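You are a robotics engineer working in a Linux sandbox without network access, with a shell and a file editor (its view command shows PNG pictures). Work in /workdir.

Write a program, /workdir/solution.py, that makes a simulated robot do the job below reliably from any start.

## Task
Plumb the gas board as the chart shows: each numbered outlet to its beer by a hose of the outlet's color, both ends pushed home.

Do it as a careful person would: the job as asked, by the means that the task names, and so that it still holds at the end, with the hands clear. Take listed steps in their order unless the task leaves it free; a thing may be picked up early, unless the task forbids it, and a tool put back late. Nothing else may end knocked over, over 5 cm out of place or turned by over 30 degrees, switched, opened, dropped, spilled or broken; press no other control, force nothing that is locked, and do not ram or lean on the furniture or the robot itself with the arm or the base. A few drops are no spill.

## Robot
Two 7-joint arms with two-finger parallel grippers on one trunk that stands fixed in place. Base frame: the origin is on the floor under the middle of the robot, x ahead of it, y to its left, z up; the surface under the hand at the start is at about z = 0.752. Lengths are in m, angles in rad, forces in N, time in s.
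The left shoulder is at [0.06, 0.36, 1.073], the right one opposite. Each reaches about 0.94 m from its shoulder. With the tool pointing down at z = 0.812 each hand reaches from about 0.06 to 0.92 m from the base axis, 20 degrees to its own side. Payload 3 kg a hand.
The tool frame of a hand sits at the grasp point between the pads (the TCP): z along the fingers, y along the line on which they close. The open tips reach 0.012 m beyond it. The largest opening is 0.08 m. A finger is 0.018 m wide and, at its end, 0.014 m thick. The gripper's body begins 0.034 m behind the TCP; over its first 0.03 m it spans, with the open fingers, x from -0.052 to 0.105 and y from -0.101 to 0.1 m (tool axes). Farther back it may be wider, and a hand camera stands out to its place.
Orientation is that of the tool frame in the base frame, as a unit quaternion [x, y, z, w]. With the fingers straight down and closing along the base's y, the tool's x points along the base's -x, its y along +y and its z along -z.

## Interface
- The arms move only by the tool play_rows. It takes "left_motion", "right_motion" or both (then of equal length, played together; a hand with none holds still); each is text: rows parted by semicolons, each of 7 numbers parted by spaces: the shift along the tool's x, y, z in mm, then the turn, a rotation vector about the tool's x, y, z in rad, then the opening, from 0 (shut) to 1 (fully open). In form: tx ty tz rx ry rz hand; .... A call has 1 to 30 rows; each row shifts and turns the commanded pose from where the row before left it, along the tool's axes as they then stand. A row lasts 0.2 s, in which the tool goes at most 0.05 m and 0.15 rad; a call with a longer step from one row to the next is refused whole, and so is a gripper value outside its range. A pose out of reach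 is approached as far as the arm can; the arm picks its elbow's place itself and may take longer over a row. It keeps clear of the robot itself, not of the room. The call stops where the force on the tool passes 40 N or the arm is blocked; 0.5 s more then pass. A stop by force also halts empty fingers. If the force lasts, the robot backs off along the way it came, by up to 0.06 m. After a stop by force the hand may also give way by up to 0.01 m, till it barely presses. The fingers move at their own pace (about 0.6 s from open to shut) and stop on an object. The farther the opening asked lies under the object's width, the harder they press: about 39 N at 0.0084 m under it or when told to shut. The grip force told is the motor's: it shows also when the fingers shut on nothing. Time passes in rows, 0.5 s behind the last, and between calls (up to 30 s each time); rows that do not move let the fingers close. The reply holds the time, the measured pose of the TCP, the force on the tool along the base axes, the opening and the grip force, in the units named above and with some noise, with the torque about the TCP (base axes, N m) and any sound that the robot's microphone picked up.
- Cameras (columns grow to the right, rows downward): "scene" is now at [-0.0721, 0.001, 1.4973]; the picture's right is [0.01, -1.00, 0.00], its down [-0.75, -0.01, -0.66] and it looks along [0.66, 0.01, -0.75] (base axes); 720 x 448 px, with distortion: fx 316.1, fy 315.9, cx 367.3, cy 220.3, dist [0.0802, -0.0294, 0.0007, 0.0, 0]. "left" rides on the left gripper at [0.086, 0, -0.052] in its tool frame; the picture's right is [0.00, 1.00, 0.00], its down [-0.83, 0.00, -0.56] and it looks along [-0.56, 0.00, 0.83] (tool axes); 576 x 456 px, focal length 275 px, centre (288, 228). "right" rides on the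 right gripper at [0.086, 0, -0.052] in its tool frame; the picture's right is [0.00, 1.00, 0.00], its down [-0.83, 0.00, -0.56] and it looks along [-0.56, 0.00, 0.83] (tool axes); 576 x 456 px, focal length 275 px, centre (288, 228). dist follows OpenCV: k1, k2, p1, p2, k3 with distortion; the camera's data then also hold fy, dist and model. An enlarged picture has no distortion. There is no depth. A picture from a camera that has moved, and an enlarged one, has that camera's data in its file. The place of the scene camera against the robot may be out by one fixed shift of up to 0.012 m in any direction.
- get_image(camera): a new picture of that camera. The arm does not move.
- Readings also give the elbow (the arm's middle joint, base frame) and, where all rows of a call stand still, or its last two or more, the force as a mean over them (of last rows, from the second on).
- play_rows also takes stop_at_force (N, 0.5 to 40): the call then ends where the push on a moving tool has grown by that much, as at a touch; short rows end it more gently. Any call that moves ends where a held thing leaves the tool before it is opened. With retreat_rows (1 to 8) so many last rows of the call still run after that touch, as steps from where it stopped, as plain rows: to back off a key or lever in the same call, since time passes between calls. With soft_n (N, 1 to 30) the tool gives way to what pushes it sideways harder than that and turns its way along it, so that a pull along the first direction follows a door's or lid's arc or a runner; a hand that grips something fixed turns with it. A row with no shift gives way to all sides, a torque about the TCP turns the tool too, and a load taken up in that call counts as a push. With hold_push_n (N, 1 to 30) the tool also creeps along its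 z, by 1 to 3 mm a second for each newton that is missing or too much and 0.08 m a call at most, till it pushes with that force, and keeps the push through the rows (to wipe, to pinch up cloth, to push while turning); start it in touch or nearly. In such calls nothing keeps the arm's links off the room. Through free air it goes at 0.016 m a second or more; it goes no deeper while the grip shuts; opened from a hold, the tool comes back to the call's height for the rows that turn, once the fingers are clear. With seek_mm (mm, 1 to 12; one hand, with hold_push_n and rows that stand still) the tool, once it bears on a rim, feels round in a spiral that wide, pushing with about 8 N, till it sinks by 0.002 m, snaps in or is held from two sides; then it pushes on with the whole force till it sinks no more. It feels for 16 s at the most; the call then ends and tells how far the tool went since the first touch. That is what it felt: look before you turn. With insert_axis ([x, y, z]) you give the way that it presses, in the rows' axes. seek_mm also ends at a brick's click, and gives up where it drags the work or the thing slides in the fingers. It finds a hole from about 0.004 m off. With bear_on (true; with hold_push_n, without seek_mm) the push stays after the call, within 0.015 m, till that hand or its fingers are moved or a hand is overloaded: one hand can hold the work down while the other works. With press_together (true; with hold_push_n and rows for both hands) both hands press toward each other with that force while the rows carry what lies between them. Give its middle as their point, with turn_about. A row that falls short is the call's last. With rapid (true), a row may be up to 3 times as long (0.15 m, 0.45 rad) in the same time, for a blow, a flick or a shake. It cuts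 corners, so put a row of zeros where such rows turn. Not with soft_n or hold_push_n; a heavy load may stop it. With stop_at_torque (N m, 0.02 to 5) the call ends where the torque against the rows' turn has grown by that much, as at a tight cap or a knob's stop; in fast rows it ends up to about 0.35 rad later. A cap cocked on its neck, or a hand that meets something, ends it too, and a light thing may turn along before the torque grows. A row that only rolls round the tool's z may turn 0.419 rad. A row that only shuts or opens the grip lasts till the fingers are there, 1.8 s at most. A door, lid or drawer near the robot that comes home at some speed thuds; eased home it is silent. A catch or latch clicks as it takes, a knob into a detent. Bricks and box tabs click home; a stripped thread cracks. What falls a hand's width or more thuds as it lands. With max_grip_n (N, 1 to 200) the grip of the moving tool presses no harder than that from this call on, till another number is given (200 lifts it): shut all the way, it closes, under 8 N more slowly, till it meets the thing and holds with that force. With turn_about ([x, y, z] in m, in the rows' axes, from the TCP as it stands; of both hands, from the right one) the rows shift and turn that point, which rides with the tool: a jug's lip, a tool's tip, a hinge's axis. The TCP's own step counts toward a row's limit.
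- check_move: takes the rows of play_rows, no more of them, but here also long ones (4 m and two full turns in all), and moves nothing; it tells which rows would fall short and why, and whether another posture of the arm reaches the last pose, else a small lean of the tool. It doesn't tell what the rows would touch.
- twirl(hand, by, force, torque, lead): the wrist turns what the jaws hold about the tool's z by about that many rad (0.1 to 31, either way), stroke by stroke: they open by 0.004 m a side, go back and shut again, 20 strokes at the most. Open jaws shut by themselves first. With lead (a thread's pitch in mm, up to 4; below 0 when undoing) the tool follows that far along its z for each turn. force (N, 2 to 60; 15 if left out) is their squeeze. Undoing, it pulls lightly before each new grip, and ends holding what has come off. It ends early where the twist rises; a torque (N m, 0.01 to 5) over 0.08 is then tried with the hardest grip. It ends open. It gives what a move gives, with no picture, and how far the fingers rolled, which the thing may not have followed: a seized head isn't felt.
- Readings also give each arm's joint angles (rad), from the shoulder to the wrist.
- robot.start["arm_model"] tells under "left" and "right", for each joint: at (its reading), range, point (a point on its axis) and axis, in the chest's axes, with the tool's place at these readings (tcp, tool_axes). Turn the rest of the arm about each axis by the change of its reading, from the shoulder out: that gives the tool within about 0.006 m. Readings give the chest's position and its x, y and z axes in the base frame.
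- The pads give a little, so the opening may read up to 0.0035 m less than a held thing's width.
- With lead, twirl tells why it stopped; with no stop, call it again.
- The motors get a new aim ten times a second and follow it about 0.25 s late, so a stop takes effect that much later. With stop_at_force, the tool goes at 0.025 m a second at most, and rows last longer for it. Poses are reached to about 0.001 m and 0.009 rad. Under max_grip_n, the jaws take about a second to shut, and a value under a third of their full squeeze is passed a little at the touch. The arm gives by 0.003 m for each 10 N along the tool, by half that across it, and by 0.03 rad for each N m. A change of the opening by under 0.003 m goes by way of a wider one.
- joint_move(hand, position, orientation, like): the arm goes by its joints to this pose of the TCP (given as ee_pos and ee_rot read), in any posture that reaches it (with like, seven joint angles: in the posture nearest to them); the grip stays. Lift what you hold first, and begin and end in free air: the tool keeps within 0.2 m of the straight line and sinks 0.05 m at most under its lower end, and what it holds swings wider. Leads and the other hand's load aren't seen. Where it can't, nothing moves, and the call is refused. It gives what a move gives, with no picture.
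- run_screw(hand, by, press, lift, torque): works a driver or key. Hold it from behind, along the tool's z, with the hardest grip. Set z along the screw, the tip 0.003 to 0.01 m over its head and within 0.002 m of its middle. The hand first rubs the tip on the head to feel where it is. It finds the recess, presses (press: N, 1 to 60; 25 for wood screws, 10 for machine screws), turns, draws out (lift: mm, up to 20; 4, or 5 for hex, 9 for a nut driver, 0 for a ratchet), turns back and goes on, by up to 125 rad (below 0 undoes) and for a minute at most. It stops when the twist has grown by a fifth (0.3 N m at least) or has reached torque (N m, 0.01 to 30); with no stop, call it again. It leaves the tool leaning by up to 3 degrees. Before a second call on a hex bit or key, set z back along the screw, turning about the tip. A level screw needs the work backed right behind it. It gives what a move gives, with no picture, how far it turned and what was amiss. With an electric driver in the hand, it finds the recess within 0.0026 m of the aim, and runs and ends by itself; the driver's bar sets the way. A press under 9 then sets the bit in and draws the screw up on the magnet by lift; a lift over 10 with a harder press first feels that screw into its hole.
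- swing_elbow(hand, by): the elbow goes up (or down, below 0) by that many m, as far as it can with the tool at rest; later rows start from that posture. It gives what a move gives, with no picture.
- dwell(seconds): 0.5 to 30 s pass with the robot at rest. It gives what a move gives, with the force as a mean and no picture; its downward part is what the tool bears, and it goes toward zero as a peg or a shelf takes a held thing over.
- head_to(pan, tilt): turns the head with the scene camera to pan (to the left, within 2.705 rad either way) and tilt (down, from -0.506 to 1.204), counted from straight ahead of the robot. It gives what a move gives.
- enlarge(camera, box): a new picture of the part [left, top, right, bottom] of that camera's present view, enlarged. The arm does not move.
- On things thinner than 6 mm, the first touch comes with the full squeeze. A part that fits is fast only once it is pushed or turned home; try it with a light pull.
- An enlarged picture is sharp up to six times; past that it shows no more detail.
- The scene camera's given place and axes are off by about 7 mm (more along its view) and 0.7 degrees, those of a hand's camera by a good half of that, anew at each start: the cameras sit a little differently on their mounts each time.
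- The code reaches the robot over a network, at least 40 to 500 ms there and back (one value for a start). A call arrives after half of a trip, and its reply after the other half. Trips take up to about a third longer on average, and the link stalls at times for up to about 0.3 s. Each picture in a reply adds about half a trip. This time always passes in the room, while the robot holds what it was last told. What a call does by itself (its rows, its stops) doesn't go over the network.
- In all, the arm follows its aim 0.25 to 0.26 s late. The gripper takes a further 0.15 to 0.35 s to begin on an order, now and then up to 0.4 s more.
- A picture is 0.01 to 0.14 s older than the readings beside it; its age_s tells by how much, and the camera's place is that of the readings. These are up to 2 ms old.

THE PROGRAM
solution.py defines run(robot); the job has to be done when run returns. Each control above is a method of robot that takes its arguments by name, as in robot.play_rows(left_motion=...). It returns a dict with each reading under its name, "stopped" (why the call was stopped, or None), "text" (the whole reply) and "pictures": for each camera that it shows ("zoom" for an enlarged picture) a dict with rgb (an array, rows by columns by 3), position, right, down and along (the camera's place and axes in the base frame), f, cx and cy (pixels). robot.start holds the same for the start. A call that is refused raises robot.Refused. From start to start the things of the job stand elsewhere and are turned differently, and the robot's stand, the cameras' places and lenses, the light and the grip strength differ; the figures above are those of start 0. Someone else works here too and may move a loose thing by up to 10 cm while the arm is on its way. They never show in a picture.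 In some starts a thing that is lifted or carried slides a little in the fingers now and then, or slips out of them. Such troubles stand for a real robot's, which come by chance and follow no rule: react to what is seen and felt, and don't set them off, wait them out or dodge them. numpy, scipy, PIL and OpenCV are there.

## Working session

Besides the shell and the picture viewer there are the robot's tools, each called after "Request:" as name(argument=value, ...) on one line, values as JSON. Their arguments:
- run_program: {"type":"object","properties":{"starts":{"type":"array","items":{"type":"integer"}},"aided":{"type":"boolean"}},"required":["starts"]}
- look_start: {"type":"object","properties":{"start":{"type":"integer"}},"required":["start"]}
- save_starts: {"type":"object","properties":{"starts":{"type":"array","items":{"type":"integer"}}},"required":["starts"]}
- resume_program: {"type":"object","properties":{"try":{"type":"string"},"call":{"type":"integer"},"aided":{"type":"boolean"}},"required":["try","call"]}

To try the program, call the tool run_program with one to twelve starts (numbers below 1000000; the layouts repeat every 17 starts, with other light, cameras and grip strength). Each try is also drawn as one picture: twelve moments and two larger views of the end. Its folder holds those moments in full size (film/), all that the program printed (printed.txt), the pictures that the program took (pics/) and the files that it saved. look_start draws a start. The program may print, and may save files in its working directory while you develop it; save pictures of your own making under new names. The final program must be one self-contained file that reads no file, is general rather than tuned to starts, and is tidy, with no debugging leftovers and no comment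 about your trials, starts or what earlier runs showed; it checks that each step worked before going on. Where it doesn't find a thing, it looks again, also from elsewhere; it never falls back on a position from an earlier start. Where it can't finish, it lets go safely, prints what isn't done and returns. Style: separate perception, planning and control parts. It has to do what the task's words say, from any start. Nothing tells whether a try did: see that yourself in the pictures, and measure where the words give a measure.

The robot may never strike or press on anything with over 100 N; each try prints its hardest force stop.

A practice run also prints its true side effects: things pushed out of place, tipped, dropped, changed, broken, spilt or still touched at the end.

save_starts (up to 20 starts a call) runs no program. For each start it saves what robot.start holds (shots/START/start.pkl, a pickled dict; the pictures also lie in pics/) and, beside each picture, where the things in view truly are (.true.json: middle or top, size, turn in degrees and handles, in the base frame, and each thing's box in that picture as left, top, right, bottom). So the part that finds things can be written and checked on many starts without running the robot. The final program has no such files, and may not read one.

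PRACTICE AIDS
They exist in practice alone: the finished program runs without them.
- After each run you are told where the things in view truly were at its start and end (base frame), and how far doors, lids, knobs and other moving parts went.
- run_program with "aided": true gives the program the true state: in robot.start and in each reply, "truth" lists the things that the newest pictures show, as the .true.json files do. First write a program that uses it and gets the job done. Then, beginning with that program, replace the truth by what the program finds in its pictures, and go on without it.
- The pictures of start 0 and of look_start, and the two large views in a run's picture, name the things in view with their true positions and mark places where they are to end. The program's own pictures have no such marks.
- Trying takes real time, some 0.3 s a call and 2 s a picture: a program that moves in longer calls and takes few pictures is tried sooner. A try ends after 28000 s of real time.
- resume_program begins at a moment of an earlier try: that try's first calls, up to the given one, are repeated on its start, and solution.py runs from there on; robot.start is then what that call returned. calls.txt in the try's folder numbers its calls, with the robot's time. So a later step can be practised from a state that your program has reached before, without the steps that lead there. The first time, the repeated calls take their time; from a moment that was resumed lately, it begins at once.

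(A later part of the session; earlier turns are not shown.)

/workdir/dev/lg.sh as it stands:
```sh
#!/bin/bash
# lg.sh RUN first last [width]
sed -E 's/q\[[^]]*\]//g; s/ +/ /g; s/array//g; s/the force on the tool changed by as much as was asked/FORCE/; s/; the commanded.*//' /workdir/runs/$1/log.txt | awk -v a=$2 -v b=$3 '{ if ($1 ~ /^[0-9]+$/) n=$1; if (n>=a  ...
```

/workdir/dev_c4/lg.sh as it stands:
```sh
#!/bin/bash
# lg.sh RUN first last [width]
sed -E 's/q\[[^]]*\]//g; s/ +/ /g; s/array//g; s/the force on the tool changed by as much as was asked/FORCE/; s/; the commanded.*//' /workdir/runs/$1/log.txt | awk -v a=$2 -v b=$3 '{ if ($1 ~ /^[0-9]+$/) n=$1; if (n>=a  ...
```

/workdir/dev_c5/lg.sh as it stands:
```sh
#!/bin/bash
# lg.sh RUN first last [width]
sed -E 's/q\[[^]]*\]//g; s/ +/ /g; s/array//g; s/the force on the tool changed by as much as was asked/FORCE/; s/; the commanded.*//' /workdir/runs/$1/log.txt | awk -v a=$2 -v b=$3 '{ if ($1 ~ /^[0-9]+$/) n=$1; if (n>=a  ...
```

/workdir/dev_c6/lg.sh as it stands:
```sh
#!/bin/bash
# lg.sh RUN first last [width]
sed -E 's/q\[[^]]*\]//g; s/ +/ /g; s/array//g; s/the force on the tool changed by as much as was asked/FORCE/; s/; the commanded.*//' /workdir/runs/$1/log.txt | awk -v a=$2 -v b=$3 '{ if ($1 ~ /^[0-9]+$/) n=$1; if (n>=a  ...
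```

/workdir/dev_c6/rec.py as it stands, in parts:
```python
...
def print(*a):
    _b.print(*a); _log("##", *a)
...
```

Request:
run_program(starts=[339863,994208,158476,414302,682854,76254,861468,562213,99002,61116,954193,225427], aided=false)

```text
start 339863: the program ran to its end; ended at 713 s after 454 calls; force stops 0; side effects: none; picture: runs/016_start339863/film.png
truly, at the start (base frame, m): red gas hose middle [0.547, 0.282, 0.744]; red hose plug middle [0.508, 0.194, 0.748], turned 177.0 degrees; red hose plug middle [0.576, 0.191, 0.748], turned 177.0 degrees; red gas hose middle [0.578, -0.34, 0.751]; red hose plug middle [0.658, -0.323, 0.75], turned 118.0 degrees; red hose plug middle [0.666, -0.346, 0.755], turned 70.0 degrees; red gas hose middle [0.78, 0.279, 0.747]; red hose plug middle [0.836, 0.21, 0.748], turned -121.0 degrees; red hose plug middle [0.851, 0.227, 0.748], turned -146.0 degrees; red gas hose middle [0.782, -0.454, 0.744]; red hose plug middle [0.76, -0.361, 0.748], turned -8.0 degrees; red hose plug middle [0.828, -0.37, 0.748], turned -8.0 degrees; blue gas hose middle [0.699, 0.309, 0.744]; blue hose plug middle [0.635, 0.239, 0.748], turned 158.0 degrees; blue hose plug middle [0.695, 0.215, 0.748], turned 156.0 degrees; blue gas hose middle [0.591, -0.358, 0.748]
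truly, at the end (base frame, m): red gas hose middle [0.757, -0.095, 0.777]; red hose plug middle [0.77, 0.035, 0.782], turned 0.0 degrees; red hose plug middle [0.682, -0.195, 0.782], turned 179.0 degrees; red gas hose middle [0.632, -0.094, 0.776]; red hose plug middle [0.55, -0.195, 0.783], turned -160.0 degrees; red hose plug middle [0.682, 0.035, 0.782], turned 0.0 degrees; red gas hose middle [0.678, -0.08, 0.782]; red hose plug middle [0.638, 0.035, 0.782], turned 1.0 degrees; red hose plug middle [0.638, -0.195, 0.782], turned 180.0 degrees; red gas hose middle [0.785, -0.071, 0.782]; red hose plug middle [0.77, -0.195, 0.782], turned 180.0 degrees; red hose plug middle [0.726, 0.034, 0.782], turned 0.0 degrees; blue gas hose middle [0.682, -0.064, 0.777]; blue hose plug middle [0.594, 0.035, 0.782], turned 1.0 degrees; blue hose plug middle [0.726, -0.195, 0.782], turned -180.0 degrees; blue gas hose middle [0.608, -0.072, 0.77]
All lines are plumbed as the chart shows.

start 994208: the program ran to its end; ended at 620 s after 420 calls; force stops 0; side effects: none; picture: runs/016_start994208/film.png
truly, at the start (base frame, m): red gas hose middle [0.513, 0.322, 0.744]; red hose plug middle [0.466, 0.239, 0.748], turned 172.0 degrees; red hose plug middle [0.533, 0.229, 0.748], turned 171.0 degrees; red gas hose middle [0.568, -0.422, 0.744]; red hose plug middle [0.592, -0.329, 0.748], turned -35.0 degrees; red hose plug middle [0.647, -0.368, 0.748], turned -35.0 degrees; red gas hose middle [0.808, 0.346, 0.744]; red hose plug middle [0.766, 0.26, 0.748], turned 174.0 degrees; red hose plug middle [0.833, 0.254, 0.748], turned 174.0 degrees; red gas hose middle [0.702, -0.426, 0.744]; red hose plug middle [0.711, -0.331, 0.748], turned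 -26.0 degrees; red hose plug middle [0.772, -0.361, 0.748], turned -26.0 degrees; blue gas hose middle [0.642, 0.376, 0.744]; blue hose plug middle [0.609, 0.287, 0.748], turned -180.0 degrees; blue hose plug middle [0.677, 0.287, 0.748], turned 180.0 degrees; blue gas hose middle [0.495, -0.375, 0.744]
truly, at the end (base frame, m): red gas hose middle [0.706, -0.044, 0.775]; red hose plug middle [0.72, 0.086, 0.782], turned 0.0 degrees; red hose plug middle [0.632, -0.145, 0.782], turned -180.0 degrees; red gas hose middle [0.734, -0.021, 0.789]; red hose plug middle [0.72, -0.145, 0.782], turned 180.0 degrees; red hose plug middle [0.676, 0.086, 0.782], turned 1.0 degrees; red gas hose middle [0.587, -0.045, 0.786]; red hose plug middle [0.632, 0.086, 0.782], turned 0.0 degrees; red hose plug middle [0.5, -0.145, 0.782], turned 179.0 degrees; red gas hose middle [0.626, -0.03, 0.78]; red hose plug middle [0.588, -0.145, 0.782], turned 180.0 degrees; red hose plug middle [0.588, 0.086, 0.782], turned 0.0 degrees; blue gas hose middle [0.559, -0.02, 0.785]; blue hose plug middle [0.5, 0.086, 0.782], turned 0.0 degrees; blue hose plug middle [0.544, -0.145, 0.782], turned 180.0 degrees; blue gas hose middle [0.632, -0.014, 0.777]
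All lines are plumbed as the chart shows.

start 158476: the program ran to its end; ended at 757 s after 412 calls; force stops 0; side effects: none; picture: runs/016_start158476/film.png
truly, at the start (base frame, m): red gas hose middle [0.501, 0.341, 0.744]; red hose plug middle [0.469, 0.251, 0.748], turned -179.0 degrees; red hose plug middle [0.537, 0.252, 0.748], turned -179.0 degrees; red gas hose middle [0.583, -0.414, 0.744]; red hose plug middle [0.581, -0.318, 0.748], turned -20.0 degrees; red hose plug middle [0.645, -0.341, 0.748], turned -20.0 degrees; red gas hose middle [0.769, 0.352, 0.744]; red hose plug middle [0.7, 0.285, 0.748], turned 155.0 degrees; red hose plug middle [0.762, 0.256, 0.748], turned 155.0 degrees; red gas hose middle [0.738, -0.379, 0.744]; red hose plug middle [0.734, -0.283, 0.748], turned -19.0 degrees; red hose plug middle [0.798, -0.305, 0.748], turned -19.0 degrees; blue gas hose middle [0.615, 0.307, 0.744]; blue hose plug middle [0.58, 0.218, 0.748], turned 179.0 degrees; blue hose plug middle [0.648, 0.217, 0.748], turned 179.0 degrees; blue gas hose middle [0.48, -0.44, 0.744]
truly, at the end (base frame, m): red gas hose middle [0.706, -0.044, 0.778]; red hose plug middle [0.72, 0.086, 0.782], turned 0.0 degrees; red hose plug middle [0.632, -0.145, 0.782], turned -180.0 degrees; red gas hose middle [0.735, -0.021, 0.786]; red hose plug middle [0.72, -0.145, 0.782], turned 179.0 degrees; red hose plug middle [0.676, 0.086, 0.782], turned 1.0 degrees; red gas hose middle [0.587, -0.045, 0.784]; red hose plug middle [0.632, 0.086, 0.782], turned 0.0 degrees; red hose plug middle [0.5, -0.145, 0.782], turned 179.0 degrees; red gas hose middle [0.628, -0.031, 0.784]; red hose plug middle [0.588, -0.145, 0.782], turned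 180.0 degrees; red hose plug middle [0.588, 0.084, 0.782], turned 0.0 degrees; blue gas hose middle [0.559, -0.02, 0.784]; blue hose plug middle [0.5, 0.085, 0.782], turned 1.0 degrees; blue hose plug middle [0.544, -0.145, 0.782], turned 180.0 degrees; blue gas hose middle [0.632, -0.014, 0.775]
All lines are plumbed as the chart shows.

start 414302: the program ran to its end; ended at 684 s after 420 calls; force stops 0; side effects: none; picture: runs/016_start414302/film.png
truly, at the start (base frame, m): red gas hose middle [0.47, 0.306, 0.744]; red hose plug middle [0.451, 0.212, 0.748], turned -170.0 degrees; red hose plug middle [0.518, 0.224, 0.748], turned -170.0 degrees; red gas hose middle [0.609, -0.373, 0.744]; red hose plug middle [0.583, -0.28, 0.748], turned -5.0 degrees; red hose plug middle [0.651, -0.287, 0.748], turned -5.0 degrees; red gas hose middle [0.722, 0.358, 0.744]; red hose plug middle [0.688, 0.269, 0.748], turned 180.0 degrees; red hose plug middle [0.756, 0.269, 0.748], turned 180.0 degrees; red gas hose middle [0.793, -0.344, 0.744]; red hose plug middle [0.733, -0.27, 0.748], turned 18.0 degrees; red hose plug middle [0.797, -0.249, 0.748], turned 18.0 degrees; blue gas hose middle [0.582, 0.317, 0.744]; blue hose plug middle [0.563, 0.223, 0.748], turned -170.0 degrees; blue hose plug middle [0.63, 0.234, 0.748], turned -171.0 degrees; blue gas hose middle [0.47, -0.367, 0.744]
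truly, at the end (base frame, m): red gas hose middle [0.706, -0.044, 0.778]; red hose plug middle [0.72, 0.085, 0.782], turned 0.0 degrees; red hose plug middle [0.632, -0.145, 0.782], turned 180.0 degrees; red gas hose middle [0.736, -0.021, 0.786]; red hose plug middle [0.72, -0.145, 0.782], turned 179.0 degrees; red hose plug middle [0.676, 0.086, 0.782], turned 1.0 degrees; red gas hose middle [0.586, -0.044, 0.789]; red hose plug middle [0.632, 0.086, 0.782], turned 0.0 degrees; red hose plug middle [0.5, -0.145, 0.782], turned 180.0 degrees; red gas hose middle [0.627, -0.03, 0.783]; red hose plug middle [0.588, -0.145, 0.782], turned 180.0 degrees; red hose plug middle [0.588, 0.086, 0.782], turned 1.0 degrees; blue gas hose middle [0.528, -0.028, 0.805]; blue hose plug middle [0.544, -0.145, 0.782], turned 0.0 degrees; blue hose plug middle [0.5, 0.086, 0.782], turned 0.0 degrees; blue gas hose middle [0.633, -0.013, 0.776]
All lines are plumbed as the chart shows.

start 682854: the program ran to its end; ended at 720 s after 432 calls; force stops 0; side effects: none; picture: runs/016_start682854/film.png
truly, at the start (base frame, m): red gas hose middle [0.521, 0.354, 0.744]; red hose plug middle [0.466, 0.276, 0.748], turned 166.0 degrees; red hose plug middle [0.532, 0.259, 0.748], turned 165.0 degrees; red gas hose middle [0.635, -0.344, 0.744]; red hose plug middle [0.582, -0.264, 0.748], turned 13.0 degrees; red hose plug middle [0.648, -0.249, 0.748], turned 13.0 degrees; red gas hose middle [0.694, 0.396, 0.744]; red hose plug middle [0.709, 0.302, 0.748], turned -150.0 degrees; red hose plug middle [0.768, 0.336, 0.748], turned -150.0 degrees; red gas hose middle [0.738, -0.344, 0.744]; red hose plug middle [0.696, -0.258, 0.748], turned 5.0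 degrees; red hose plug middle [0.764, -0.252, 0.748], turned 5.0 degrees; blue gas hose middle [0.603, 0.371, 0.744]; blue hose plug middle [0.572, 0.281, 0.748], turned -178.0 degrees; blue hose plug middle [0.64, 0.283, 0.748], turned -178.0 degrees; blue gas hose middle [0.488, -0.317, 0.744]
truly, at the end (base frame, m): red gas hose middle [0.706, 0.006, 0.778]; red hose plug middle [0.72, 0.136, 0.782], turned 0.0 degrees; red hose plug middle [0.632, -0.095, 0.782], turned 179.0 degrees; red gas hose middle [0.734, 0.029, 0.788]; red hose plug middle [0.72, -0.095, 0.782], turned -180.0 degrees; red hose plug middle [0.676, 0.136, 0.782], turned 1.0 degrees; red gas hose middle [0.627, 0.02, 0.789]; red hose plug middle [0.588, 0.135, 0.782], turned 1.0 degrees; red hose plug middle [0.588, -0.095, 0.782], turned -180.0 degrees; red gas hose middle [0.587, 0.004, 0.782]; red hose plug middle [0.5, -0.095, 0.782], turned 179.0 degrees; red hose plug middle [0.632, 0.136, 0.782], turned 0.0 degrees; blue gas hose middle [0.559, 0.029, 0.779]; blue hose plug middle [0.5, 0.136, 0.782], turned 1.0 degrees; blue hose plug middle [0.544, -0.095, 0.782], turned 179.0 degrees; blue gas hose middle [0.633, 0.036, 0.776]
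Setback: the plug has slid in the fingers
All lines are plumbed as the chart shows.

start 76254: the program ran to its end; ended at 712 s after 424 calls; force stops 0; side effects: none; picture: runs/016_start76254/film.png
truly, at the start (base frame, m): red gas hose middle [0.506, 0.257, 0.744]; red hose plug middle [0.512, 0.162, 0.748], turned -156.0 degrees; red hose plug middle [0.574, 0.19, 0.748], turned -156.0 degrees; red gas hose middle [0.701, -0.477, 0.744]; red hose plug middle [0.632, -0.411, 0.748], turned 25.0 degrees; red hose plug middle [0.693, -0.382, 0.748], turned 26.0 degrees; red gas hose middle [0.795, 0.254, 0.744]; red hose plug middle [0.77, 0.162, 0.748], turned -174.0 degrees; red hose plug middle [0.838, 0.169, 0.748], turned -175.0 degrees; red gas hose middle [0.822, -0.422, 0.744]; red hose plug middle [0.772, -0.341, 0.748], turned 10.0 degrees; red hose plug middle [0.839, -0.328, 0.748], turned 11.0 degrees; blue gas hose middle [0.674, 0.304, 0.744]; blue hose plug middle [0.652, 0.211, 0.748], turned -173.0 degrees; blue hose plug middle [0.719, 0.22, 0.748], turned -173.0 degrees; blue gas hose middle [0.489, -0.443, 0.744]
truly, at the end (base frame, m): red gas hose middle [0.757, -0.094, 0.782]; red hose plug middle [0.77, 0.036, 0.782], turned 0.0 degrees; red hose plug middle [0.682, -0.195, 0.782], turned 179.0 degrees; red gas hose middle [0.785, -0.07, 0.78]; red hose plug middle [0.77, -0.195, 0.782], turned 180.0 degrees; red hose plug middle [0.726, 0.036, 0.782], turned 0.0 degrees; red gas hose middle [0.676, -0.079, 0.792]; red hose plug middle [0.638, 0.036, 0.782], turned 0.0 degrees; red hose plug middle [0.638, -0.195, 0.782], turned 179.0 degrees; red gas hose middle [0.636, -0.096, 0.79]; red hose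 plug middle [0.55, -0.195, 0.782], turned 180.0 degrees; red hose plug middle [0.682, 0.036, 0.782], turned 0.0 degrees; blue gas hose middle [0.576, -0.078, 0.804]; blue hose plug middle [0.594, -0.195, 0.782], turned 0.0 degrees; blue hose plug middle [0.55, 0.036, 0.782], turned 0.0 degrees; blue gas hose middle [0.682, -0.064, 0.778]
Setback: a move of the left and right hand was cut short
All lines are plumbed as the chart shows.

start 861468: the program ran to its end; ended at 662 s after 396 calls; force stops 0; side effects: none; picture: runs/016_start861468/film.png
truly, at the start (base frame, m): red gas hose middle [0.472, 0.258, 0.744]; red hose plug middle [0.469, 0.162, 0.748], turned -161.0 degrees; red hose plug middle [0.533, 0.184, 0.748], turned -161.0 degrees; red gas hose middle [0.651, -0.469, 0.744]; red hose plug middle [0.586, -0.399, 0.748], turned 22.0 degrees; red hose plug middle [0.649, -0.373, 0.748], turned 22.0 degrees; red gas hose middle [0.732, 0.283, 0.744]; red hose plug middle [0.683, 0.201, 0.748], turned 170.0 degrees; red hose plug middle [0.75, 0.189, 0.748], turned 170.0 degrees; red gas hose middle [0.825, -0.445, 0.744]; red hose plug middle [0.752, -0.383, 0.748], turned 29.0 degrees; red hose plug middle [0.811, -0.35, 0.748], turned 29.0 degrees; blue gas hose middle [0.61, 0.281, 0.744]; blue hose plug middle [0.576, 0.192, 0.748], turned -180.0 degrees; blue hose plug middle [0.644, 0.192, 0.748], turned 180.0 degrees; blue gas hose middle [0.501, -0.491, 0.744]
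truly, at the end (base frame, m): red gas hose middle [0.706, -0.094, 0.778]; red hose plug middle [0.72, 0.036, 0.782], turned 0.0 degrees; red hose plug middle [0.632, -0.195, 0.782], turned 180.0 degrees; red gas hose middle [0.735, -0.071, 0.785]; red hose plug middle [0.72, -0.195, 0.782], turned 180.0 degrees; red hose plug middle [0.676, 0.036, 0.782], turned 0.0 degrees; red gas hose middle [0.587, -0.095, 0.786]; red hose plug middle [0.632, 0.036, 0.782], turned 0.0 degrees; red hose plug middle [0.5, -0.195, 0.782], turned 179.0 degrees; red gas hose middle [0.627, -0.08, 0.781]; red hose plug middle [0.588, -0.195, 0.782], turned 180.0 degrees; red hose plug middle [0.588, 0.035, 0.782], turned 0.0 degrees; blue gas hose middle [0.559, -0.07, 0.78]; blue hose plug middle [0.5, 0.036, 0.782], turned 0.0 degrees; blue hose plug middle [0.544, -0.195, 0.782], turned 180.0 degrees; blue gas hose middle [0.631, -0.064, 0.775]
Setback: the hanging plug has moved
All lines are plumbed as the chart shows.

start 562213: the program ran to its end; ended at 691 s after 448 calls; force stops 0; side effects: none; picture: runs/016_start562213/film.png
truly, at the start (base frame, m): red gas hose middle [0.54, 0.332, 0.744]; red hose plug middle [0.518, 0.239, 0.748], turned -172.0 degrees; red hose plug middle [0.585, 0.248, 0.748], turned -172.0 degrees; red gas hose middle [0.688, -0.452, 0.746]; red hose plug middle [0.632, -0.375, 0.748], turned 16.0 degrees; red hose plug middle [0.691, -0.359, 0.749], turned 19.0 degrees; red gas hose middle [0.847, 0.255, 0.744]; red hose plug middle [0.822, 0.163, 0.748], turned -175.0 degrees; red hose plug middle [0.889, 0.17, 0.748], turned -175.0 degrees; red gas hose middle [0.757, -0.437, 0.748]; red hose plug middle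 [0.742, -0.344, 0.748], turned -12.0 degrees; red hose plug middle [0.804, -0.354, 0.748], turned -9.0 degrees; blue gas hose middle [0.655, 0.32, 0.744]; blue hose plug middle [0.637, 0.226, 0.748], turned -170.0 degrees; blue hose plug middle [0.704, 0.238, 0.748], turned -170.0 degrees; blue gas hose middle [0.508, -0.466, 0.744]
truly, at the end (base frame, m): red gas hose middle [0.756, -0.094, 0.782]; red hose plug middle [0.77, 0.035, 0.782], turned 0.0 degrees; red hose plug middle [0.682, -0.195, 0.782], turned 180.0 degrees; red gas hose middle [0.638, -0.096, 0.783]; red hose plug middle [0.55, -0.195, 0.782], turned 179.0 degrees; red hose plug middle [0.682, 0.035, 0.782], turned 0.0 degrees; red gas hose middle [0.784, -0.072, 0.786]; red hose plug middle [0.726, 0.035, 0.783], turned 0.0 degrees; red hose plug middle [0.77, -0.195, 0.782], turned 180.0 degrees; red gas hose middle [0.677, -0.079, 0.787]; red hose plug middle [0.638, -0.195, 0.782], turned 180.0 degrees; red hose plug middle [0.638, 0.035, 0.782], turned 0.0 degrees; blue gas hose middle [0.609, -0.071, 0.78]; blue hose plug middle [0.55, 0.035, 0.782], turned 1.0 degrees; blue hose plug middle [0.594, -0.195, 0.782], turned 180.0 degrees; blue gas hose middle [0.681, -0.065, 0.774]
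Setback: a move of the left and right hand was cut short
All lines are plumbed as the chart shows.

start 99002: the program ran to its end; ended at 678 s after 414 calls; force stops 0; side effects: none; picture: runs/016_start99002/film.png
truly, at the start (base frame, m): red gas hose middle [0.503, 0.465, 0.744]; red hose plug middle [0.458, 0.381, 0.748], turned 173.0 degrees; red hose plug middle [0.525, 0.372, 0.748], turned 173.0 degrees; red gas hose middle [0.601, -0.329, 0.744]; red hose plug middle [0.573, -0.238, 0.748], turned -4.0 degrees; red hose plug middle [0.641, -0.242, 0.748], turned -4.0 degrees; red gas hose middle [0.759, 0.402, 0.744]; red hose plug middle [0.697, 0.328, 0.748], turned 161.0 degrees; red hose plug middle [0.762, 0.306, 0.748], turned 161.0 degrees; red gas hose middle [0.716, -0.338, 0.744]; red hose plug middle [0.701, -0.244, 0.748], turned -11.0 degrees; red hose plug middle [0.767, -0.257, 0.748], turned -11.0 degrees; blue gas hose middle [0.599, 0.439, 0.744]; blue hose plug middle [0.582, 0.345, 0.748], turned -169.0 degrees; blue hose plug middle [0.649, 0.358, 0.748], turned -170.0 degrees; blue gas hose middle [0.489, -0.337, 0.744]
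truly, at the end (base frame, m): red gas hose middle [0.706, 0.056, 0.774]; red hose plug middle [0.72, 0.186, 0.782], turned 0.0 degrees; red hose plug middle [0.632, -0.045, 0.782], turned 180.0 degrees; red gas hose middle [0.734, 0.08, 0.779]; red hose plug middle [0.72, -0.045, 0.782], turned 179.0 degrees; red hose plug middle [0.676, 0.185, 0.783], turned 1.0 degrees; red gas hose middle [0.587, 0.055, 0.784]; red hose plug middle [0.632, 0.186, 0.782], turned 0.0 degrees; red hose plug middle [0.5, -0.045, 0.782], turned 179.0 degrees; red gas hose middle [0.627, 0.07, 0.781]; red hose plug middle [0.588, -0.045, 0.782], turned 180.0 degrees; red hose plug middle [0.588, 0.185, 0.782], turned 0.0 degrees; blue gas hose middle [0.559, 0.08, 0.784]; blue hose plug middle [0.5, 0.186, 0.782], turned 1.0 degrees; blue hose plug middle [0.544, -0.045, 0.782], turned -180.0 degrees; blue gas hose middle [0.633, 0.086, 0.777]
All lines are plumbed as the chart shows.

start 61116: the program ran to its end; ended at 759 s after 450 calls; force stops 0; side effects: none; picture: runs/016_start61116/film.png
truly, at the start (base frame, m): red gas hose middle [0.442, 0.23, 0.744]; red hose plug middle [0.451, 0.135, 0.748], turned -154.0 degrees; red hose plug middle [0.512, 0.165, 0.748], turned -154.0 degrees; red gas hose middle [0.609, -0.521, 0.744]; red hose plug middle [0.575, -0.429, 0.748], turned 1.0 degrees; red hose plug middle [0.643, -0.433, 0.748], turned 1.0 degrees; red gas hose middle [0.884, 0.202, 0.744]; red hose plug middle [0.801, 0.154, 0.748], turned 141.0 degrees; red hose plug middle [0.854, 0.111, 0.748], turned 141.0 degrees; red gas hose middle [0.759, -0.466, 0.744]; red hose plug middle [0.733, -0.374, 0.748], turned -5.0 degrees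; red hose plug middle [0.801, -0.38, 0.748], turned -5.0 degrees; blue gas hose middle [0.599, 0.27, 0.744]; blue hose plug middle [0.559, 0.184, 0.748], turned 176.0 degrees; blue hose plug middle [0.627, 0.179, 0.748], turned 176.0 degrees; blue gas hose middle [0.519, -0.519, 0.744]
truly, at the end (base frame, m): red gas hose middle [0.733, -0.121, 0.787]; red hose plug middle [0.72, -0.245, 0.782], turned -1.0 degrees; red hose plug middle [0.676, -0.015, 0.782], turned -179.0 degrees; red gas hose middle [0.706, -0.146, 0.779]; red hose plug middle [0.632, -0.245, 0.782], turned 180.0 degrees; red hose plug middle [0.72, -0.015, 0.782], turned 0.0 degrees; red gas hose middle [0.627, -0.13, 0.791]; red hose plug middle [0.588, -0.015, 0.782], turned 1.0 degrees; red hose plug middle [0.588, -0.245, 0.782], turned 180.0 degrees; red gas hose middle [0.587, -0.146, 0.783]; red hose plug middle [0.5, -0.245, 0.782], turned 179.0 degrees; red hose plug middle [0.632, -0.015, 0.783], turned 0.0 degrees; blue gas hose middle [0.56, -0.12, 0.78]; blue hose plug middle [0.5, -0.015, 0.782], turned 2.0 degrees; blue hose plug middle [0.544, -0.245, 0.782], turned 180.0 degrees; blue gas hose middle [0.632, -0.114, 0.776]
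Setback: a move of the left and right hand was cut short
All lines are plumbed as the chart shows.

start 954193: the program ran to its end; ended at 702 s after 383 calls; force stops 0; side effects: none; picture: runs/016_start954193/film.png
truly, at the start (base frame, m): red gas hose middle [0.488, 0.344, 0.744]; red hose plug middle [0.469, 0.25, 0.748], turned -170.0 degrees; red hose plug middle [0.536, 0.261, 0.748], turned -171.0 degrees; red gas hose middle [0.619, -0.427, 0.744]; red hose plug middle [0.587, -0.337, 0.748], turned -1.0 degrees; red hose plug middle [0.655, -0.339, 0.748], turned -1.0 degrees; red gas hose middle [0.736, 0.317, 0.744]; red hose plug middle [0.721, 0.223, 0.748], turned -169.0 degrees; red hose plug middle [0.787, 0.236, 0.748], turned -169.0 degrees; red gas hose middle [0.721, -0.366, 0.744]; red hose plug middle [0.73, -0.271, 0.748], turned -26.0 degrees; red hose plug middle [0.791, -0.301, 0.748], turned -26.0 degrees; blue gas hose middle [0.64, 0.359, 0.744]; blue hose plug middle [0.593, 0.276, 0.748], turned 171.0 degrees; blue hose plug middle [0.66, 0.266, 0.748], turned 171.0 degrees; blue gas hose middle [0.462, -0.396, 0.744]
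truly, at the end (base frame, m): red gas hose middle [0.706, -0.044, 0.776]; red hose plug middle [0.72, 0.086, 0.782], turned 0.0 degrees; red hose plug middle [0.632, -0.145, 0.782], turned 180.0 degrees; red gas hose middle [0.735, -0.02, 0.784]; red hose plug middle [0.72, -0.145, 0.782], turned 180.0 degrees; red hose plug middle [0.676, 0.086, 0.782], turned 0.0 degrees; red gas hose middle [0.625, -0.029, 0.795]; red hose plug middle [0.588, 0.085, 0.783], turned 0.0 degrees; red hose plug middle [0.588, -0.145, 0.782], turned -180.0 degrees; red gas hose middle [0.569, -0.032, 0.8]; red hose plug middle [0.632, 0.086, 0.782], turned 180.0 degrees; red hose plug middle [0.5, -0.145, 0.782], turned 179.0 degrees; blue gas hose middle [0.559, -0.02, 0.786]; blue hose plug middle [0.5, 0.084, 0.782], turned 0.0 degrees; blue hose plug middle [0.544, -0.145, 0.782], turned 179.0 degrees; blue gas hose middle [0.632, -0.014, 0.781]
All lines are plumbed as the chart shows.

start 225427: the program ran to its end; ended at 760 s after 406 calls; force stops 0; side effects: none; picture: runs/016_start225427/film.png
truly, at the start (base frame, m): red gas hose middle [0.57, 0.36, 0.744]; red hose plug middle [0.502, 0.293, 0.748], turned 156.0 degrees; red hose plug middle [0.564, 0.265, 0.748], turned 156.0 degrees; red gas hose middle [0.641, -0.351, 0.744]; red hose plug middle [0.625, -0.257, 0.748], turned -11.0 degrees; red hose plug middle [0.691, -0.27, 0.748], turned -11.0 degrees; red gas hose middle [0.799, 0.357, 0.744]; red hose plug middle [0.747, 0.277, 0.748], turned 168.0 degrees; red hose plug middle [0.813, 0.262, 0.748], turned 168.0 degrees; red gas hose middle [0.796, -0.326, 0.744]; red hose plug middle [0.762, -0.237, 0.748], turned 0.0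 degrees; red hose plug middle [0.83, -0.237, 0.748], turned 0.0 degrees; blue gas hose middle [0.686, 0.422, 0.744]; blue hose plug middle [0.624, 0.349, 0.748], turned 161.0 degrees; blue hose plug middle [0.689, 0.326, 0.748], turned 161.0 degrees; blue gas hose middle [0.551, -0.315, 0.744]
truly, at the end (base frame, m): red gas hose middle [0.756, 0.006, 0.777]; red hose plug middle [0.77, 0.135, 0.782], turned 0.0 degrees; red hose plug middle [0.682, -0.094, 0.782], turned 180.0 degrees; red gas hose middle [0.785, 0.03, 0.78]; red hose plug middle [0.77, -0.095, 0.782], turned 180.0 degrees; red hose plug middle [0.726, 0.135, 0.782], turned 0.0 degrees; red gas hose middle [0.638, 0.005, 0.786]; red hose plug middle [0.682, 0.135, 0.782], turned 0.0 degrees; red hose plug middle [0.55, -0.095, 0.782], turned 179.0 degrees; red gas hose middle [0.677, 0.02, 0.783]; red hose plug middle [0.638, -0.095, 0.782], turned 180.0 degrees; red hose plug middle [0.638, 0.135, 0.782], turned 0.0 degrees; blue gas hose middle [0.609, 0.03, 0.784]; blue hose plug middle [0.55, 0.135, 0.782], turned 0.0 degrees; blue hose plug middle [0.594, -0.095, 0.782], turned 180.0 degrees; blue gas hose middle [0.681, 0.036, 0.774]
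All lines are plumbed as the chart shows.
```

```bash
cd /workdir; for s in 76254 562213 61116; do grep -B1 "cut short" runs/016_start$s/log.txt | cut -c1-420; done; echo; f(){ sed -E 's/q\[[^]]*\]//g; s/ +/ /g; s/make_lines\///; s/the force on the tool changed by as much as was asked/FORCE/' | cut -c1-170; }; echo 158476; grep -E "push_home|let_go/set" runs/016_start158476/log.txt | grep -E "l \[ ?0.58[0-9] " | f; echo 954193;  grep -E "push_home|let_go/set" runs/016_start954193/log.txt | grep -E "l \[ ?0.(5 |50[0-9]|49[0-9])" | f; echo 339863; grep -E "push_home|let_go/set" runs/016_start339863/log.txt | grep -E "l \[ ?0.72[0-9]|r \[ ?0.5(5 |5[0-2]|49)" | f; grep standing runs/016_start339863/log.txt | tail -12 | tr '\n' ' '; ls runs/016_start339863/film
```

```text
 121 [215.9] make_lines/plug_in_first/move | l [0.767 0.001 0.956] F[ 0.4  0.1 -1. ] q[ 0.3  1.   0.5  0.9 -0.9  1.4 -0.7] | r [ 0.772 -0.18   0.941] F[-0.2 -0.6 -0.1] q[ 0.2  0.7 -0.1  1.4  0.5  1.  -1.7] op 16.9 16.1  REACH left hand out of reach, approached as far as the arm can: row 14 (row 14: the arm would meet the other arm; short by 0.036 m and 0.0 rad)
## Setback: a move of the left and right hand was cut short
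 253 [390.0] make_lines/plug_in_first/move | l [0.725 0.004 0.959] F[-0.7  0.1  0. ] q[ 0.4  1.   0.4  0.9 -0.7  1.5 -0.8] | r [ 0.726 -0.181  0.938] F[ 0.7  0.6 -0.1] q[ 0.3  0.5 -0.1  1.7  0.5  0.9 -1.7] op 16.1 15.5  REACH left hand out of reach, approached as far as the arm can: row 14 (row 14: the arm would meet the other arm; short by 0.04 m and 0.0 rad)
## Setback: a move of the left and right hand was cut short
 268 [461.1] make_lines/plug_in_first/move | l [ 0.673 -0.042  0.975] F[-0.1  1.   0.1] q[ 0.4  0.9  0.4  1.  -0.7  1.5 -0.6] | r [ 0.677 -0.229  0.958] F[ 0.   0.3 -0.9] q[ 0.2  0.4 -0.   1.9  0.5  0.9 -1.8] op 16.8 15.3  REACH left hand out of reach, approached as far as the arm can: row 13 (row 13: the arm would meet the other arm; short by 0.012 m and 0.035 rad)
## Setback: a move of the left and right hand was cut short

158476
 400 [739.4] plug_in_second/plug_in/push_home/step | l [0.588 0.081 0.782] F[ 1. -9.9 -0.4] op 15.7 27.4 snap
 401 [740.7] plug_in_second/plug_in/push_home/relax/hold_still | l [0.588 0.081 0.782] F[ 0.8 -9.4 0.4] op 15.7 27.4 
 402 [741.7] plug_in_second/plug_in/push_home/relax/step | l [0.588 0.081 0.782] F[ 1.8 -4.8 -0.1] op 15.7 27.4 
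 403 [743.0] plug_in_second/plug_in/push_home/relax/hold_still | l [0.588 0.081 0.782] F[ 0.9 -5.8 -0.1] op 15.7 27.4 
 404 [744.1] plug_in_second/plug_in/push_home/relax/step | l [0.588 0.081 0.782] F[ 0.5 -3.2 0.3] op 15.7 27.4 
 405 [745.3] plug_in_second/plug_in/push_home/relax/hold_still | l [0.588 0.081 0.782] F[ 0.2 -2.7 -0.1] op 15.7 27.4 
 406 [747.0] plug_in_second/plug_in/push_home/stands_a_pull/step | l [0.588 0.081 0.782] F[-0.9 3.6 0.4] op 15.7 27.4 
 407 [748.0] plug_in_second/plug_in/push_home/stands_a_pull/step | l [0.588 0.081 0.782] F[ 0.5 -2.1 0.1] op 15.7 27.4 
 408 [749.5] plug_in_second/plug_in/let_go/set_grip/hold_still | l [0.588 0.082 0.782] F[-0.2 -1. -0.1] op 27.1 27.4 
954193
 247 [456.0] plug_in_first/plug_in/push_home/step | l [0.5 0.079 0.79 ] F[-0.9 4.7 1.8] op 16.9 16.2 snap STOP stopped in row 15 (left hand): FORCE; the commanded 
 248 [457.3] plug_in_first/plug_in/push_home/relax/hold_still | l [0.5 0.079 0.789] F[-1.1 3.7 0.1] op 16.9 16.2 
 249 [458.2] plug_in_first/plug_in/push_home/relax/step | l [0.5 0.079 0.789] F[-0.7 2.8 -0.6] op 16.9 16.2 
 250 [459.4] plug_in_first/plug_in/push_home/relax/hold_still | l [0.5 0.079 0.789] F[-0.8 2.4 0.6] op 16.9 16.2 
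 251 [461.0] plug_in_first/plug_in/push_home/stands_a_pull/step | l [0.5 0.079 0.789] F[-2. 8.9 1.6] op 16.9 16.2 
 252 [461.9] plug_in_first/plug_in/push_home/stands_a_pull/step | l [0.5 0.079 0.789] F[ 1.6 2.6 -0.8] op 16.9 16.2 
 253 [463.3] plug_in_first/plug_in/let_go/set_grip/hold_still | l [0.5 0.078 0.789] F[-0. 0.8 -0.1] op 26.7 16.2 
339863
 145 [230.8] plug_in_second/plug_in/push_home/step | l [0.726 0.031 0.783] F[-0.2 -8.9 1.7] op 16.0 27.0 snap
 146 [231.7] plug_in_second/plug_in/push_home/relax/hold_still | l [0.726 0.031 0.783] F[ 0.2 -9.7 0.9] op 16.0 27.0 
 147 [232.5] plug_in_second/plug_in/push_home/relax/step | l [0.726 0.032 0.783] F[ 2.6 -7.5 0.1] op 16.0 27.0 
 148 [233.5] plug_in_second/plug_in/push_home/relax/hold_still | l [0.726 0.032 0.783] F[ 2.7 -7.7 0.3] op 16.0 27.0 
 149 [234.2] plug_in_second/plug_in/push_home/relax/step | l [0.726 0.032 0.783] F[-2.4 -2.5 1. ] op 16.0 27.0 
 150 [235.2] plug_in_second/plug_in/push_home/relax/hold_still | l [0.726 0.032 0.783] F[-2. -1.8 -0.1] op 16.0 27.0 
 151 [236.6] plug_in_second/plug_in/push_home/stands_a_pull/step | l [0.726 0.032 0.783] F[-5.1 3.4 1.3] op 16.0 27.0 
 152 [237.3] plug_in_second/plug_in/push_home/stands_a_pull/step | l [0.726 0.032 0.783] F[-6.1 -0.7 0.6] op 16.0 27.0 
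 153 [238.9] plug_in_second/plug_in/let_go/set_grip/hold_still | l [0.726 0.032 0.783] F[-0.1 0. 0.1] op 26.9 27.0 
 361 [556.9] plug_in_second/plug_in/push_home/step | r [ 0.55 -0.174 0.784] F[-0.7 2.4 -1.2] op 27.3 15.4 STOP stopped in row 9 (right hand): FORCE; the commanded 
 362 [560.9] plug_in_second/plug_in/push_home/hold_still | r [ 0.55 -0.189 0.783] F[-0.3 9.8 -1.6] op 27.3 15.1 snap STOP stopped in row 2 (right hand): it sank and bears
 363 [561.9] plug_in_second/plug_in/push_home/relax/hold_still | r [ 0.55 -0.189 0.783] F[-0.3 3. -0.4] op 27.3 15.1 
 364 [562.6] plug_in_second/plug_in/push_home/relax/step | r [ 0.55 -0.189 0.783] F[-0.9 1.5 0.2] op 27.3 15.1 
 365 [563.6] plug_in_second/plug_in/push_home/relax/hold_still | r [ 0.55 -0.189 0.783] F[-0.3 0.3 -0. ] op 27.3 15.1 
 366 [565.0] plug_in_second/plug_in/push_home/stands_a_pull/step | r [ 0.55 -0.189 0.783] F[-0.4 -6.8 1.2] op 27.3 15.1 
 367 [565.8] plug_in_second/plug_in/push_home/stands_a_pull/step | r [ 0.55 -0.189 0.783] F[-0.8 -2.7 2.1] op 27.3 15.1 
 368 [566.9] plug_in_second/plug_in/let_go/set_grip/hold_still | r [ 0.55 -0.189 0.782] F[-0.6 -0.7 1.1] op 27.3 26.9 
       standing_out 0.0s 0.5        standing_out 0.0s 2.0        standing_out 0.0s 2.0        standing_out 0.0s 2.0        standing_out 0.0s 0.5        standing_out 0.0s 2.5        standing_out 0.0s 0.5        standing_out 0.0s 2.5        standing_out 0.0s 0.5        standing_out 0.0s 1.5        standing_out 0.0s -0.5        standing_out 0.0s 2.0 00_0s.png
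01_27s.png
02_63s.png
03_87s.png
04_116s.png
05_167s.png
06_212s.png
07_302s.png
08_376s.png
09_466s.png
10_646s.png
11_713s.png
```

```bash
cd /workdir; cat tmp/v.py; grep picture runs/016_start339863/log.txt | tail -4
```

```text
import sys; sys.path.insert(0,'/workdir/dev')
from show import *
ims=[]
for a in sys.argv[3:]:
    r,idx=a.split(':'); D=load(r)
    for i in map(int,idx.split(',')): ims.append(label(view(D,i).rgb,f"{r[4:]} {i} {D['log'][i]['tag'][:22]} {D['log'][i]['camera']}"))
mont(ims,'/workdir/tmp/m.png',int(sys.argv[1]),float(sys.argv[2]))
 424         make_lines/plug_in_first/measure_hold/look picture 97 left
 425         make_lines/plug_in_first/plug_in/measure_hold/look picture 98 right
 442         make_lines/plug_in_second/plug_in/measure_hold/look picture 99 left
 454         make_lines/take_up_work/check_sockets/look_at_board/look_closely/look picture 100 scene
```

```bash
cd /workdir; python3 tmp/v.py 1 2 016_start339863:100; bash dev/lg.sh 016_start339863 355 370 200; bash dev/lg.sh 016_start954193 240 256 200
```

```text
 355 [550.1] make_lines/plug_in_second/move | r [ 0.551 -0.162 0.807] F[-0.3 0. 0.4] op 27.3 15.4 
 356 make_lines/plug_in_second/plug_in/measure_hold/look picture 82 right
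 held_plug 0.3s (([ 3. , -0. , 0.8]), 0.7, 'was', ([ 2.8, -0. , 1. ]), '')
 357 [552.1] make_lines/plug_in_second/plug_in/move | r [ 0.548 -0.166 0.782] F[ 0.4 0.4 -0.1] op 27.3 15.4 
 358 [552.9] make_lines/plug_in_second/plug_in/settle/move | r [ 0.55 -0.169 0.782] F[-0.4 0.1 -0.5] op 27.3 15.4 
 359 [553.6] make_lines/plug_in_second/plug_in/settle/step | r [ 0.552 -0.17 0.782] F[ 0.9 0.4 -0.2] op 27.3 15.4 
 360 [554.4] make_lines/plug_in_second/plug_in/settle/step | r [ 0.55 -0.17 0.783] F[ 0.3 -0.4 0.7] op 27.3 15.4 
 361 [556.9] make_lines/plug_in_second/plug_in/push_home/step | r [ 0.55 -0.174 0.784] F[-0.7 2.4 -1.2] op 27.3 15.4 STOP stopped in row 9 (right hand): FORCE
 362 [560.9] make_lines/plug_in_second/plug_in/push_home/hold_still | r [ 0.55 -0.189 0.783] F[-0.3 9.8 -1.6] op 27.3 15.1 snap STOP stopped in row 2 (right hand): it sank and bears again, or is held 
 363 [561.9] make_lines/plug_in_second/plug_in/push_home/relax/hold_still | r [ 0.55 -0.189 0.783] F[-0.3 3. -0.4] op 27.3 15.1 
 364 [562.6] make_lines/plug_in_second/plug_in/push_home/relax/step | r [ 0.55 -0.189 0.783] F[-0.9 1.5 0.2] op 27.3 15.1 
 365 [563.6] make_lines/plug_in_second/plug_in/push_home/relax/hold_still | r [ 0.55 -0.189 0.783] F[-0.3 0.3 -0. ] op 27.3 15.1 
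 366 [565.0] make_lines/plug_in_second/plug_in/push_home/stands_a_pull/step | r [ 0.55 -0.189 0.783] F[-0.4 -6.8 1.2] op 27.3 15.1 
 367 [565.8] make_lines/plug_in_second/plug_in/push_home/stands_a_pull/step | r [ 0.55 -0.189 0.783] F[-0.8 -2.7 2.1] op 27.3 15.1 
 368 [566.9] make_lines/plug_in_second/plug_in/let_go/set_grip/hold_still | r [ 0.55 -0.189 0.782] F[-0.6 -0.7 1.1] op 27.3 26.9 
 369 [569.3] make_lines/plug_in_second/plug_in/let_go | r [ 0.5 -0.269 1.036] F[-0.2 0.5 0.2] op 27.3 26.9 
 370 [571.6] make_lines/plug_in_second/plug_in/let_go/park/swing | r [ 0.36 -0.55 1.05] F[-0.9 0.1 0.2] op 27.3 26.9 
 240 make_lines/take_free_plug/measure_hold/look picture 62 right
 held_plug 0.3s (([ 1.6, 0. , -0.7]), 1.8, 'was', ([2., 0., 0.]), '')
 241 [442.9] make_lines/feel_holds/wait op 16.9 16.2 
 242 [447.8] make_lines/plug_in_first/move | l [0.5 0.054 0.815] F[ 0. -0.2 -0.1] | r [ 0.5 -0.132 0.888] F[ 0. -0.8 -0.5] op 16.6 16.2 
 243 make_lines/plug_in_first/measure_hold/look picture 63 right
 held_plug 0.3s (([ 2.1, -0. , -0.4]), 3.2, 'was', ([ 1.6, 0. , -0.7]), '')
 244 make_lines/plug_in_first/plug_in/measure_hold/look picture 64 left
 held_plug 0.5s (([0.6, 0. , 8.2]), 12.0, 'was', ([0.3, 0. , 7.9]), '')
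 245 [451.2] make_lines/plug_in_first/plug_in/move | l [0.501 0.053 0.79 ] F[-0.6 0.5 -0.2] op 16.6 16.2 
 246 [452.1] make_lines/plug_in_first/plug_in/settle/move | l [0.5 0.058 0.79 ] F[-0.5 -0.3 -0.4] op 16.6 16.2 
 247 [456.0] make_lines/plug_in_first/plug_in/push_home/step | l [0.5 0.079 0.79 ] F[-0.9 4.7 1.8] op 16.9 16.2 snap STOP stopped in row 15 (left hand): FORCE
 248 [457.3] make_lines/plug_in_first/plug_in/push_home/relax/hold_still | l [0.5 0.079 0.789] F[-1.1 3.7 0.1] op 16.9 16.2 
 249 [458.2] make_lines/plug_in_first/plug_in/push_home/relax/step | l [0.5 0.079 0.789] F[-0.7 2.8 -0.6] op 16.9 16.2 
 250 [459.4] make_lines/plug_in_first/plug_in/push_home/relax/hold_still | l [0.5 0.079 0.789] F[-0.8 2.4 0.6] op 16.9 16.2 
 251 [461.0] make_lines/plug_in_first/plug_in/push_home/stands_a_pull/step | l [0.5 0.079 0.789] F[-2. 8.9 1.6] op 16.9 16.2 
 252 [461.9] make_lines/plug_in_first/plug_in/push_home/stands_a_pull/step | l [0.5 0.079 0.789] F[ 1.6 2.6 -0.8] op 16.9 16.2 
 253 [463.3] make_lines/plug_in_first/plug_in/let_go/set_grip/hold_still | l [0.5 0.078 0.789] F[-0. 0.8 -0.1] op 26.7 16.2 
 254 [466.0] make_lines/plug_in_first/plug_in/let_go | l [0.45 0.152 1.043] F[-0.2 0.1 0.4] op 26.7 16.2 
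 255 [468.1] make_lines/plug_in_first/plug_in/let_go/park/swing | l [0.36 0.55 1.05] F[-0.4 -0.4 -1.1] op 26.7 16.2 
 256 [469.4] make_lines/feel_holds/wait op 26.7 16.2 
```

View /workdir/tmp/m.png

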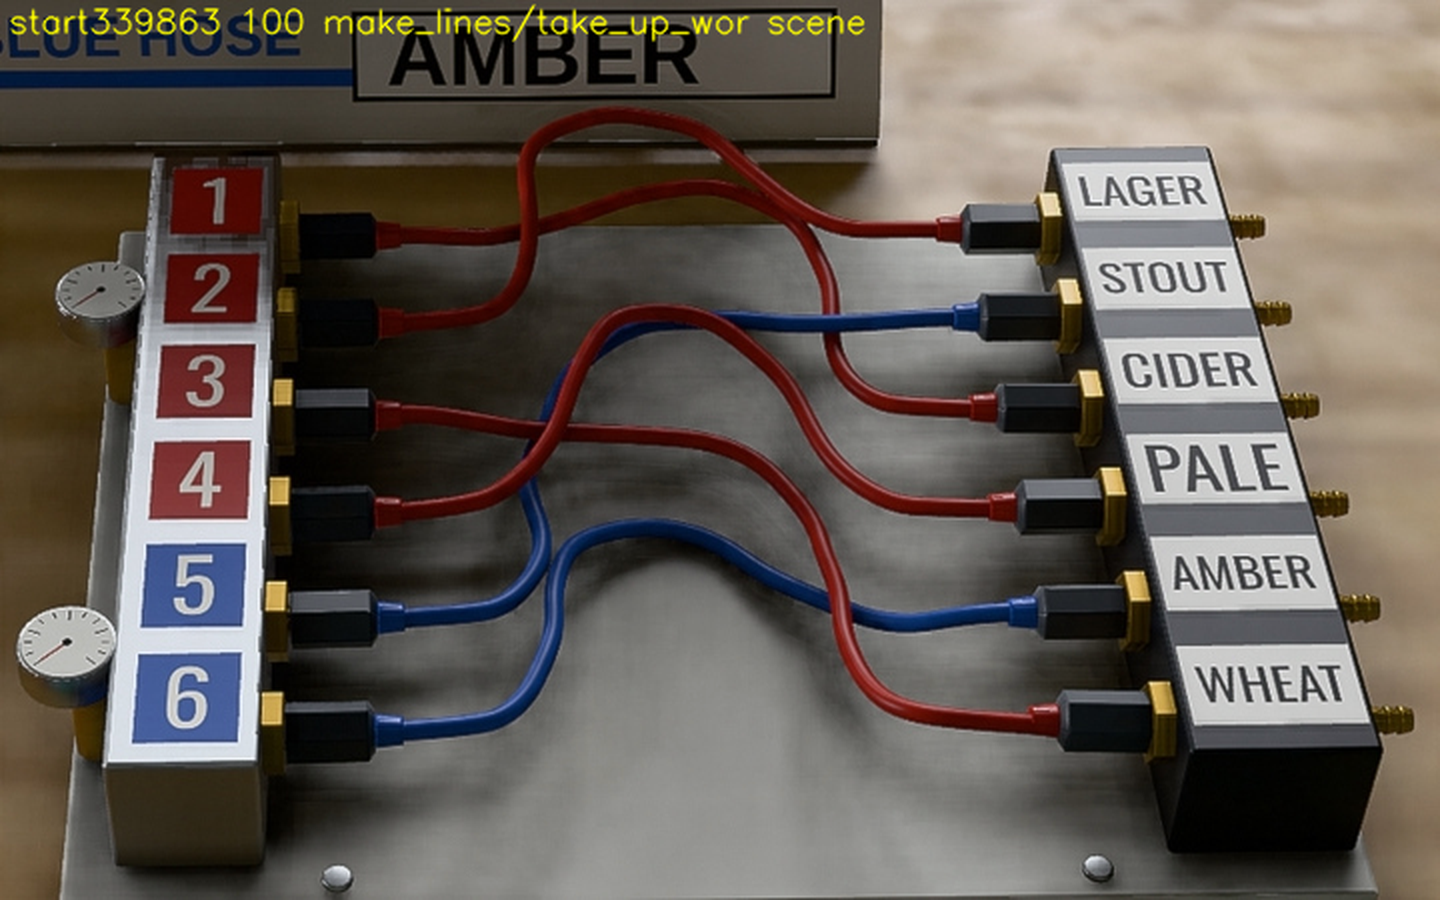

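```bash
cd /workdir; cat > tmp/meet.py <<'E'
import re,glob,sys
rows=[]
for f in sorted(glob.glob('runs/01[56]_*/log.txt')):
    L=open(f).read().split('\n'); last={}
    for i,l in enumerate(L):
        m=re.search(r'measure_hold/look picture \d+ (\w+)',l)
        if m:
            h=re.search(r'\]\), (-?[\d.]+),',L[i+1]); last[m.group(1)]=(i,float(h.group(1)) if h else None)
        if 'plug_in_first/move' in l and len(last)==2:
            first=min(last,key=lambda k:last[k][0])
            rows.append((first,last[first][1],last['left' if first=='right' else 'right'][1],'MEET' if 'meet' in l else '',f[5:20],re.findall(r'[lr] (\[[^]]*\])',l)))
for r in sorted(rows,key=lambda r:(r[0],-(r[1] or 0))):
    if (r[1] or 0)>15 or r[3]: print(r)
print(len(rows))
E
python3 tmp/meet.py
cp solution.py tmp/keep_solution.py
cat > solution.py <<'E'
import numpy as np
from scipy.spatial.transform import Rotation
def run(robot):
    r = robot.start
    def step(d, op=0):
        R = Rotation.from_quat(r["left_ee_rot"]).as_matrix()
        v = 1000 * np.array(d) @ R
        q = robot.play_rows(left_motion=f"{v[0]} {v[1]} {v[2]} 0 0 0 {op};0 0 0 0 0 0 {op};0 0 0 0 0 0 {op}")
        print(d, q["left_ee_pos"], q["left_mean force"], q.get("heard"), q["stopped"])
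    step([0, 0, 0])
    for k in range(5): step([0, 0.002, 0])
    step([0, -0.007, 0])
    step([0, 0, 0], 0.34)
E
```

```text
('left', 23.6, 1.9, '', '015_start60/log', ['[0.64  0.002 0.817]', '[ 0.638 -0.181  0.888]'])
('left', 23.2, 0.0, '', '015_start61/log', ['[0.719 0.002 0.816]', '[ 0.72  -0.18   0.887]'])
('left', 23.1, 2.1, '', '016_start954193', ['[0.589 0.053 0.817]', '[ 0.588 -0.132  0.887]'])
('left', 23.0, 3.6, 'MEET', '016_start562213', ['[0.725 0.004 0.959]', '[ 0.726 -0.181  0.938]'])
('left', 22.8, 2.3, 'MEET', '015_start57/log', ['[0.719 0.004 0.981]', '[ 0.725 -0.18   0.962]'])
('left', 22.5, 0.4, '', '016_start225427', ['[0.769 0.101 0.817]', '[ 0.768 -0.079  0.887]'])
('left', 22.4, 0.2, '', '016_start861468', ['[0.72  0.003 0.815]', '[ 0.719 -0.181  0.886]'])
('left', 22.1, 1.3, '', '015_start58/log', ['[0.769 0.102 0.816]', '[ 0.769 -0.081  0.884]'])
('left', 21.8, 0.8, '', '015_start64/log', ['[0.72  0.151 0.815]', '[ 0.719 -0.033  0.886]'])
('left', 21.8, 1.9, 'MEET', '016_start61116/', ['[ 0.673 -0.042  0.975]', '[ 0.677 -0.229  0.958]'])
('left', 21.4, 0.3, '', '016_start76254/', ['[0.638 0.    0.817]', '[ 0.638 -0.181  0.888]'])
('left', 20.8, 1.4, 'MEET', '016_start76254/', ['[0.767 0.001 0.956]', '[ 0.772 -0.18   0.941]'])
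('left', 20.7, -0.1, '', '016_start158476', ['[0.5   0.053 0.815]', '[ 0.499 -0.13   0.887]'])
('left', 20.7, -0.6, '', '016_start682854', ['[0.722 0.102 0.815]', '[ 0.72  -0.078  0.888]'])
('left', 19.9, 1.7, '', '015_start66/log', ['[0.722 0.103 0.813]', '[ 0.72  -0.08   0.888]'])
('right', 21.6, 1.1, '', '015_start65/log', ['[0.499 0.07  0.888]', '[ 0.502 -0.115  0.817]'])
('right', 20.8, 1.3, '', '016_start994208', ['[0.719 0.071 0.885]', '[ 0.72  -0.116  0.816]'])
('right', 18.3, -1.2, '', '016_start158476', ['[0.588 0.07  0.888]', '[ 0.588 -0.115  0.816]'])
151
```

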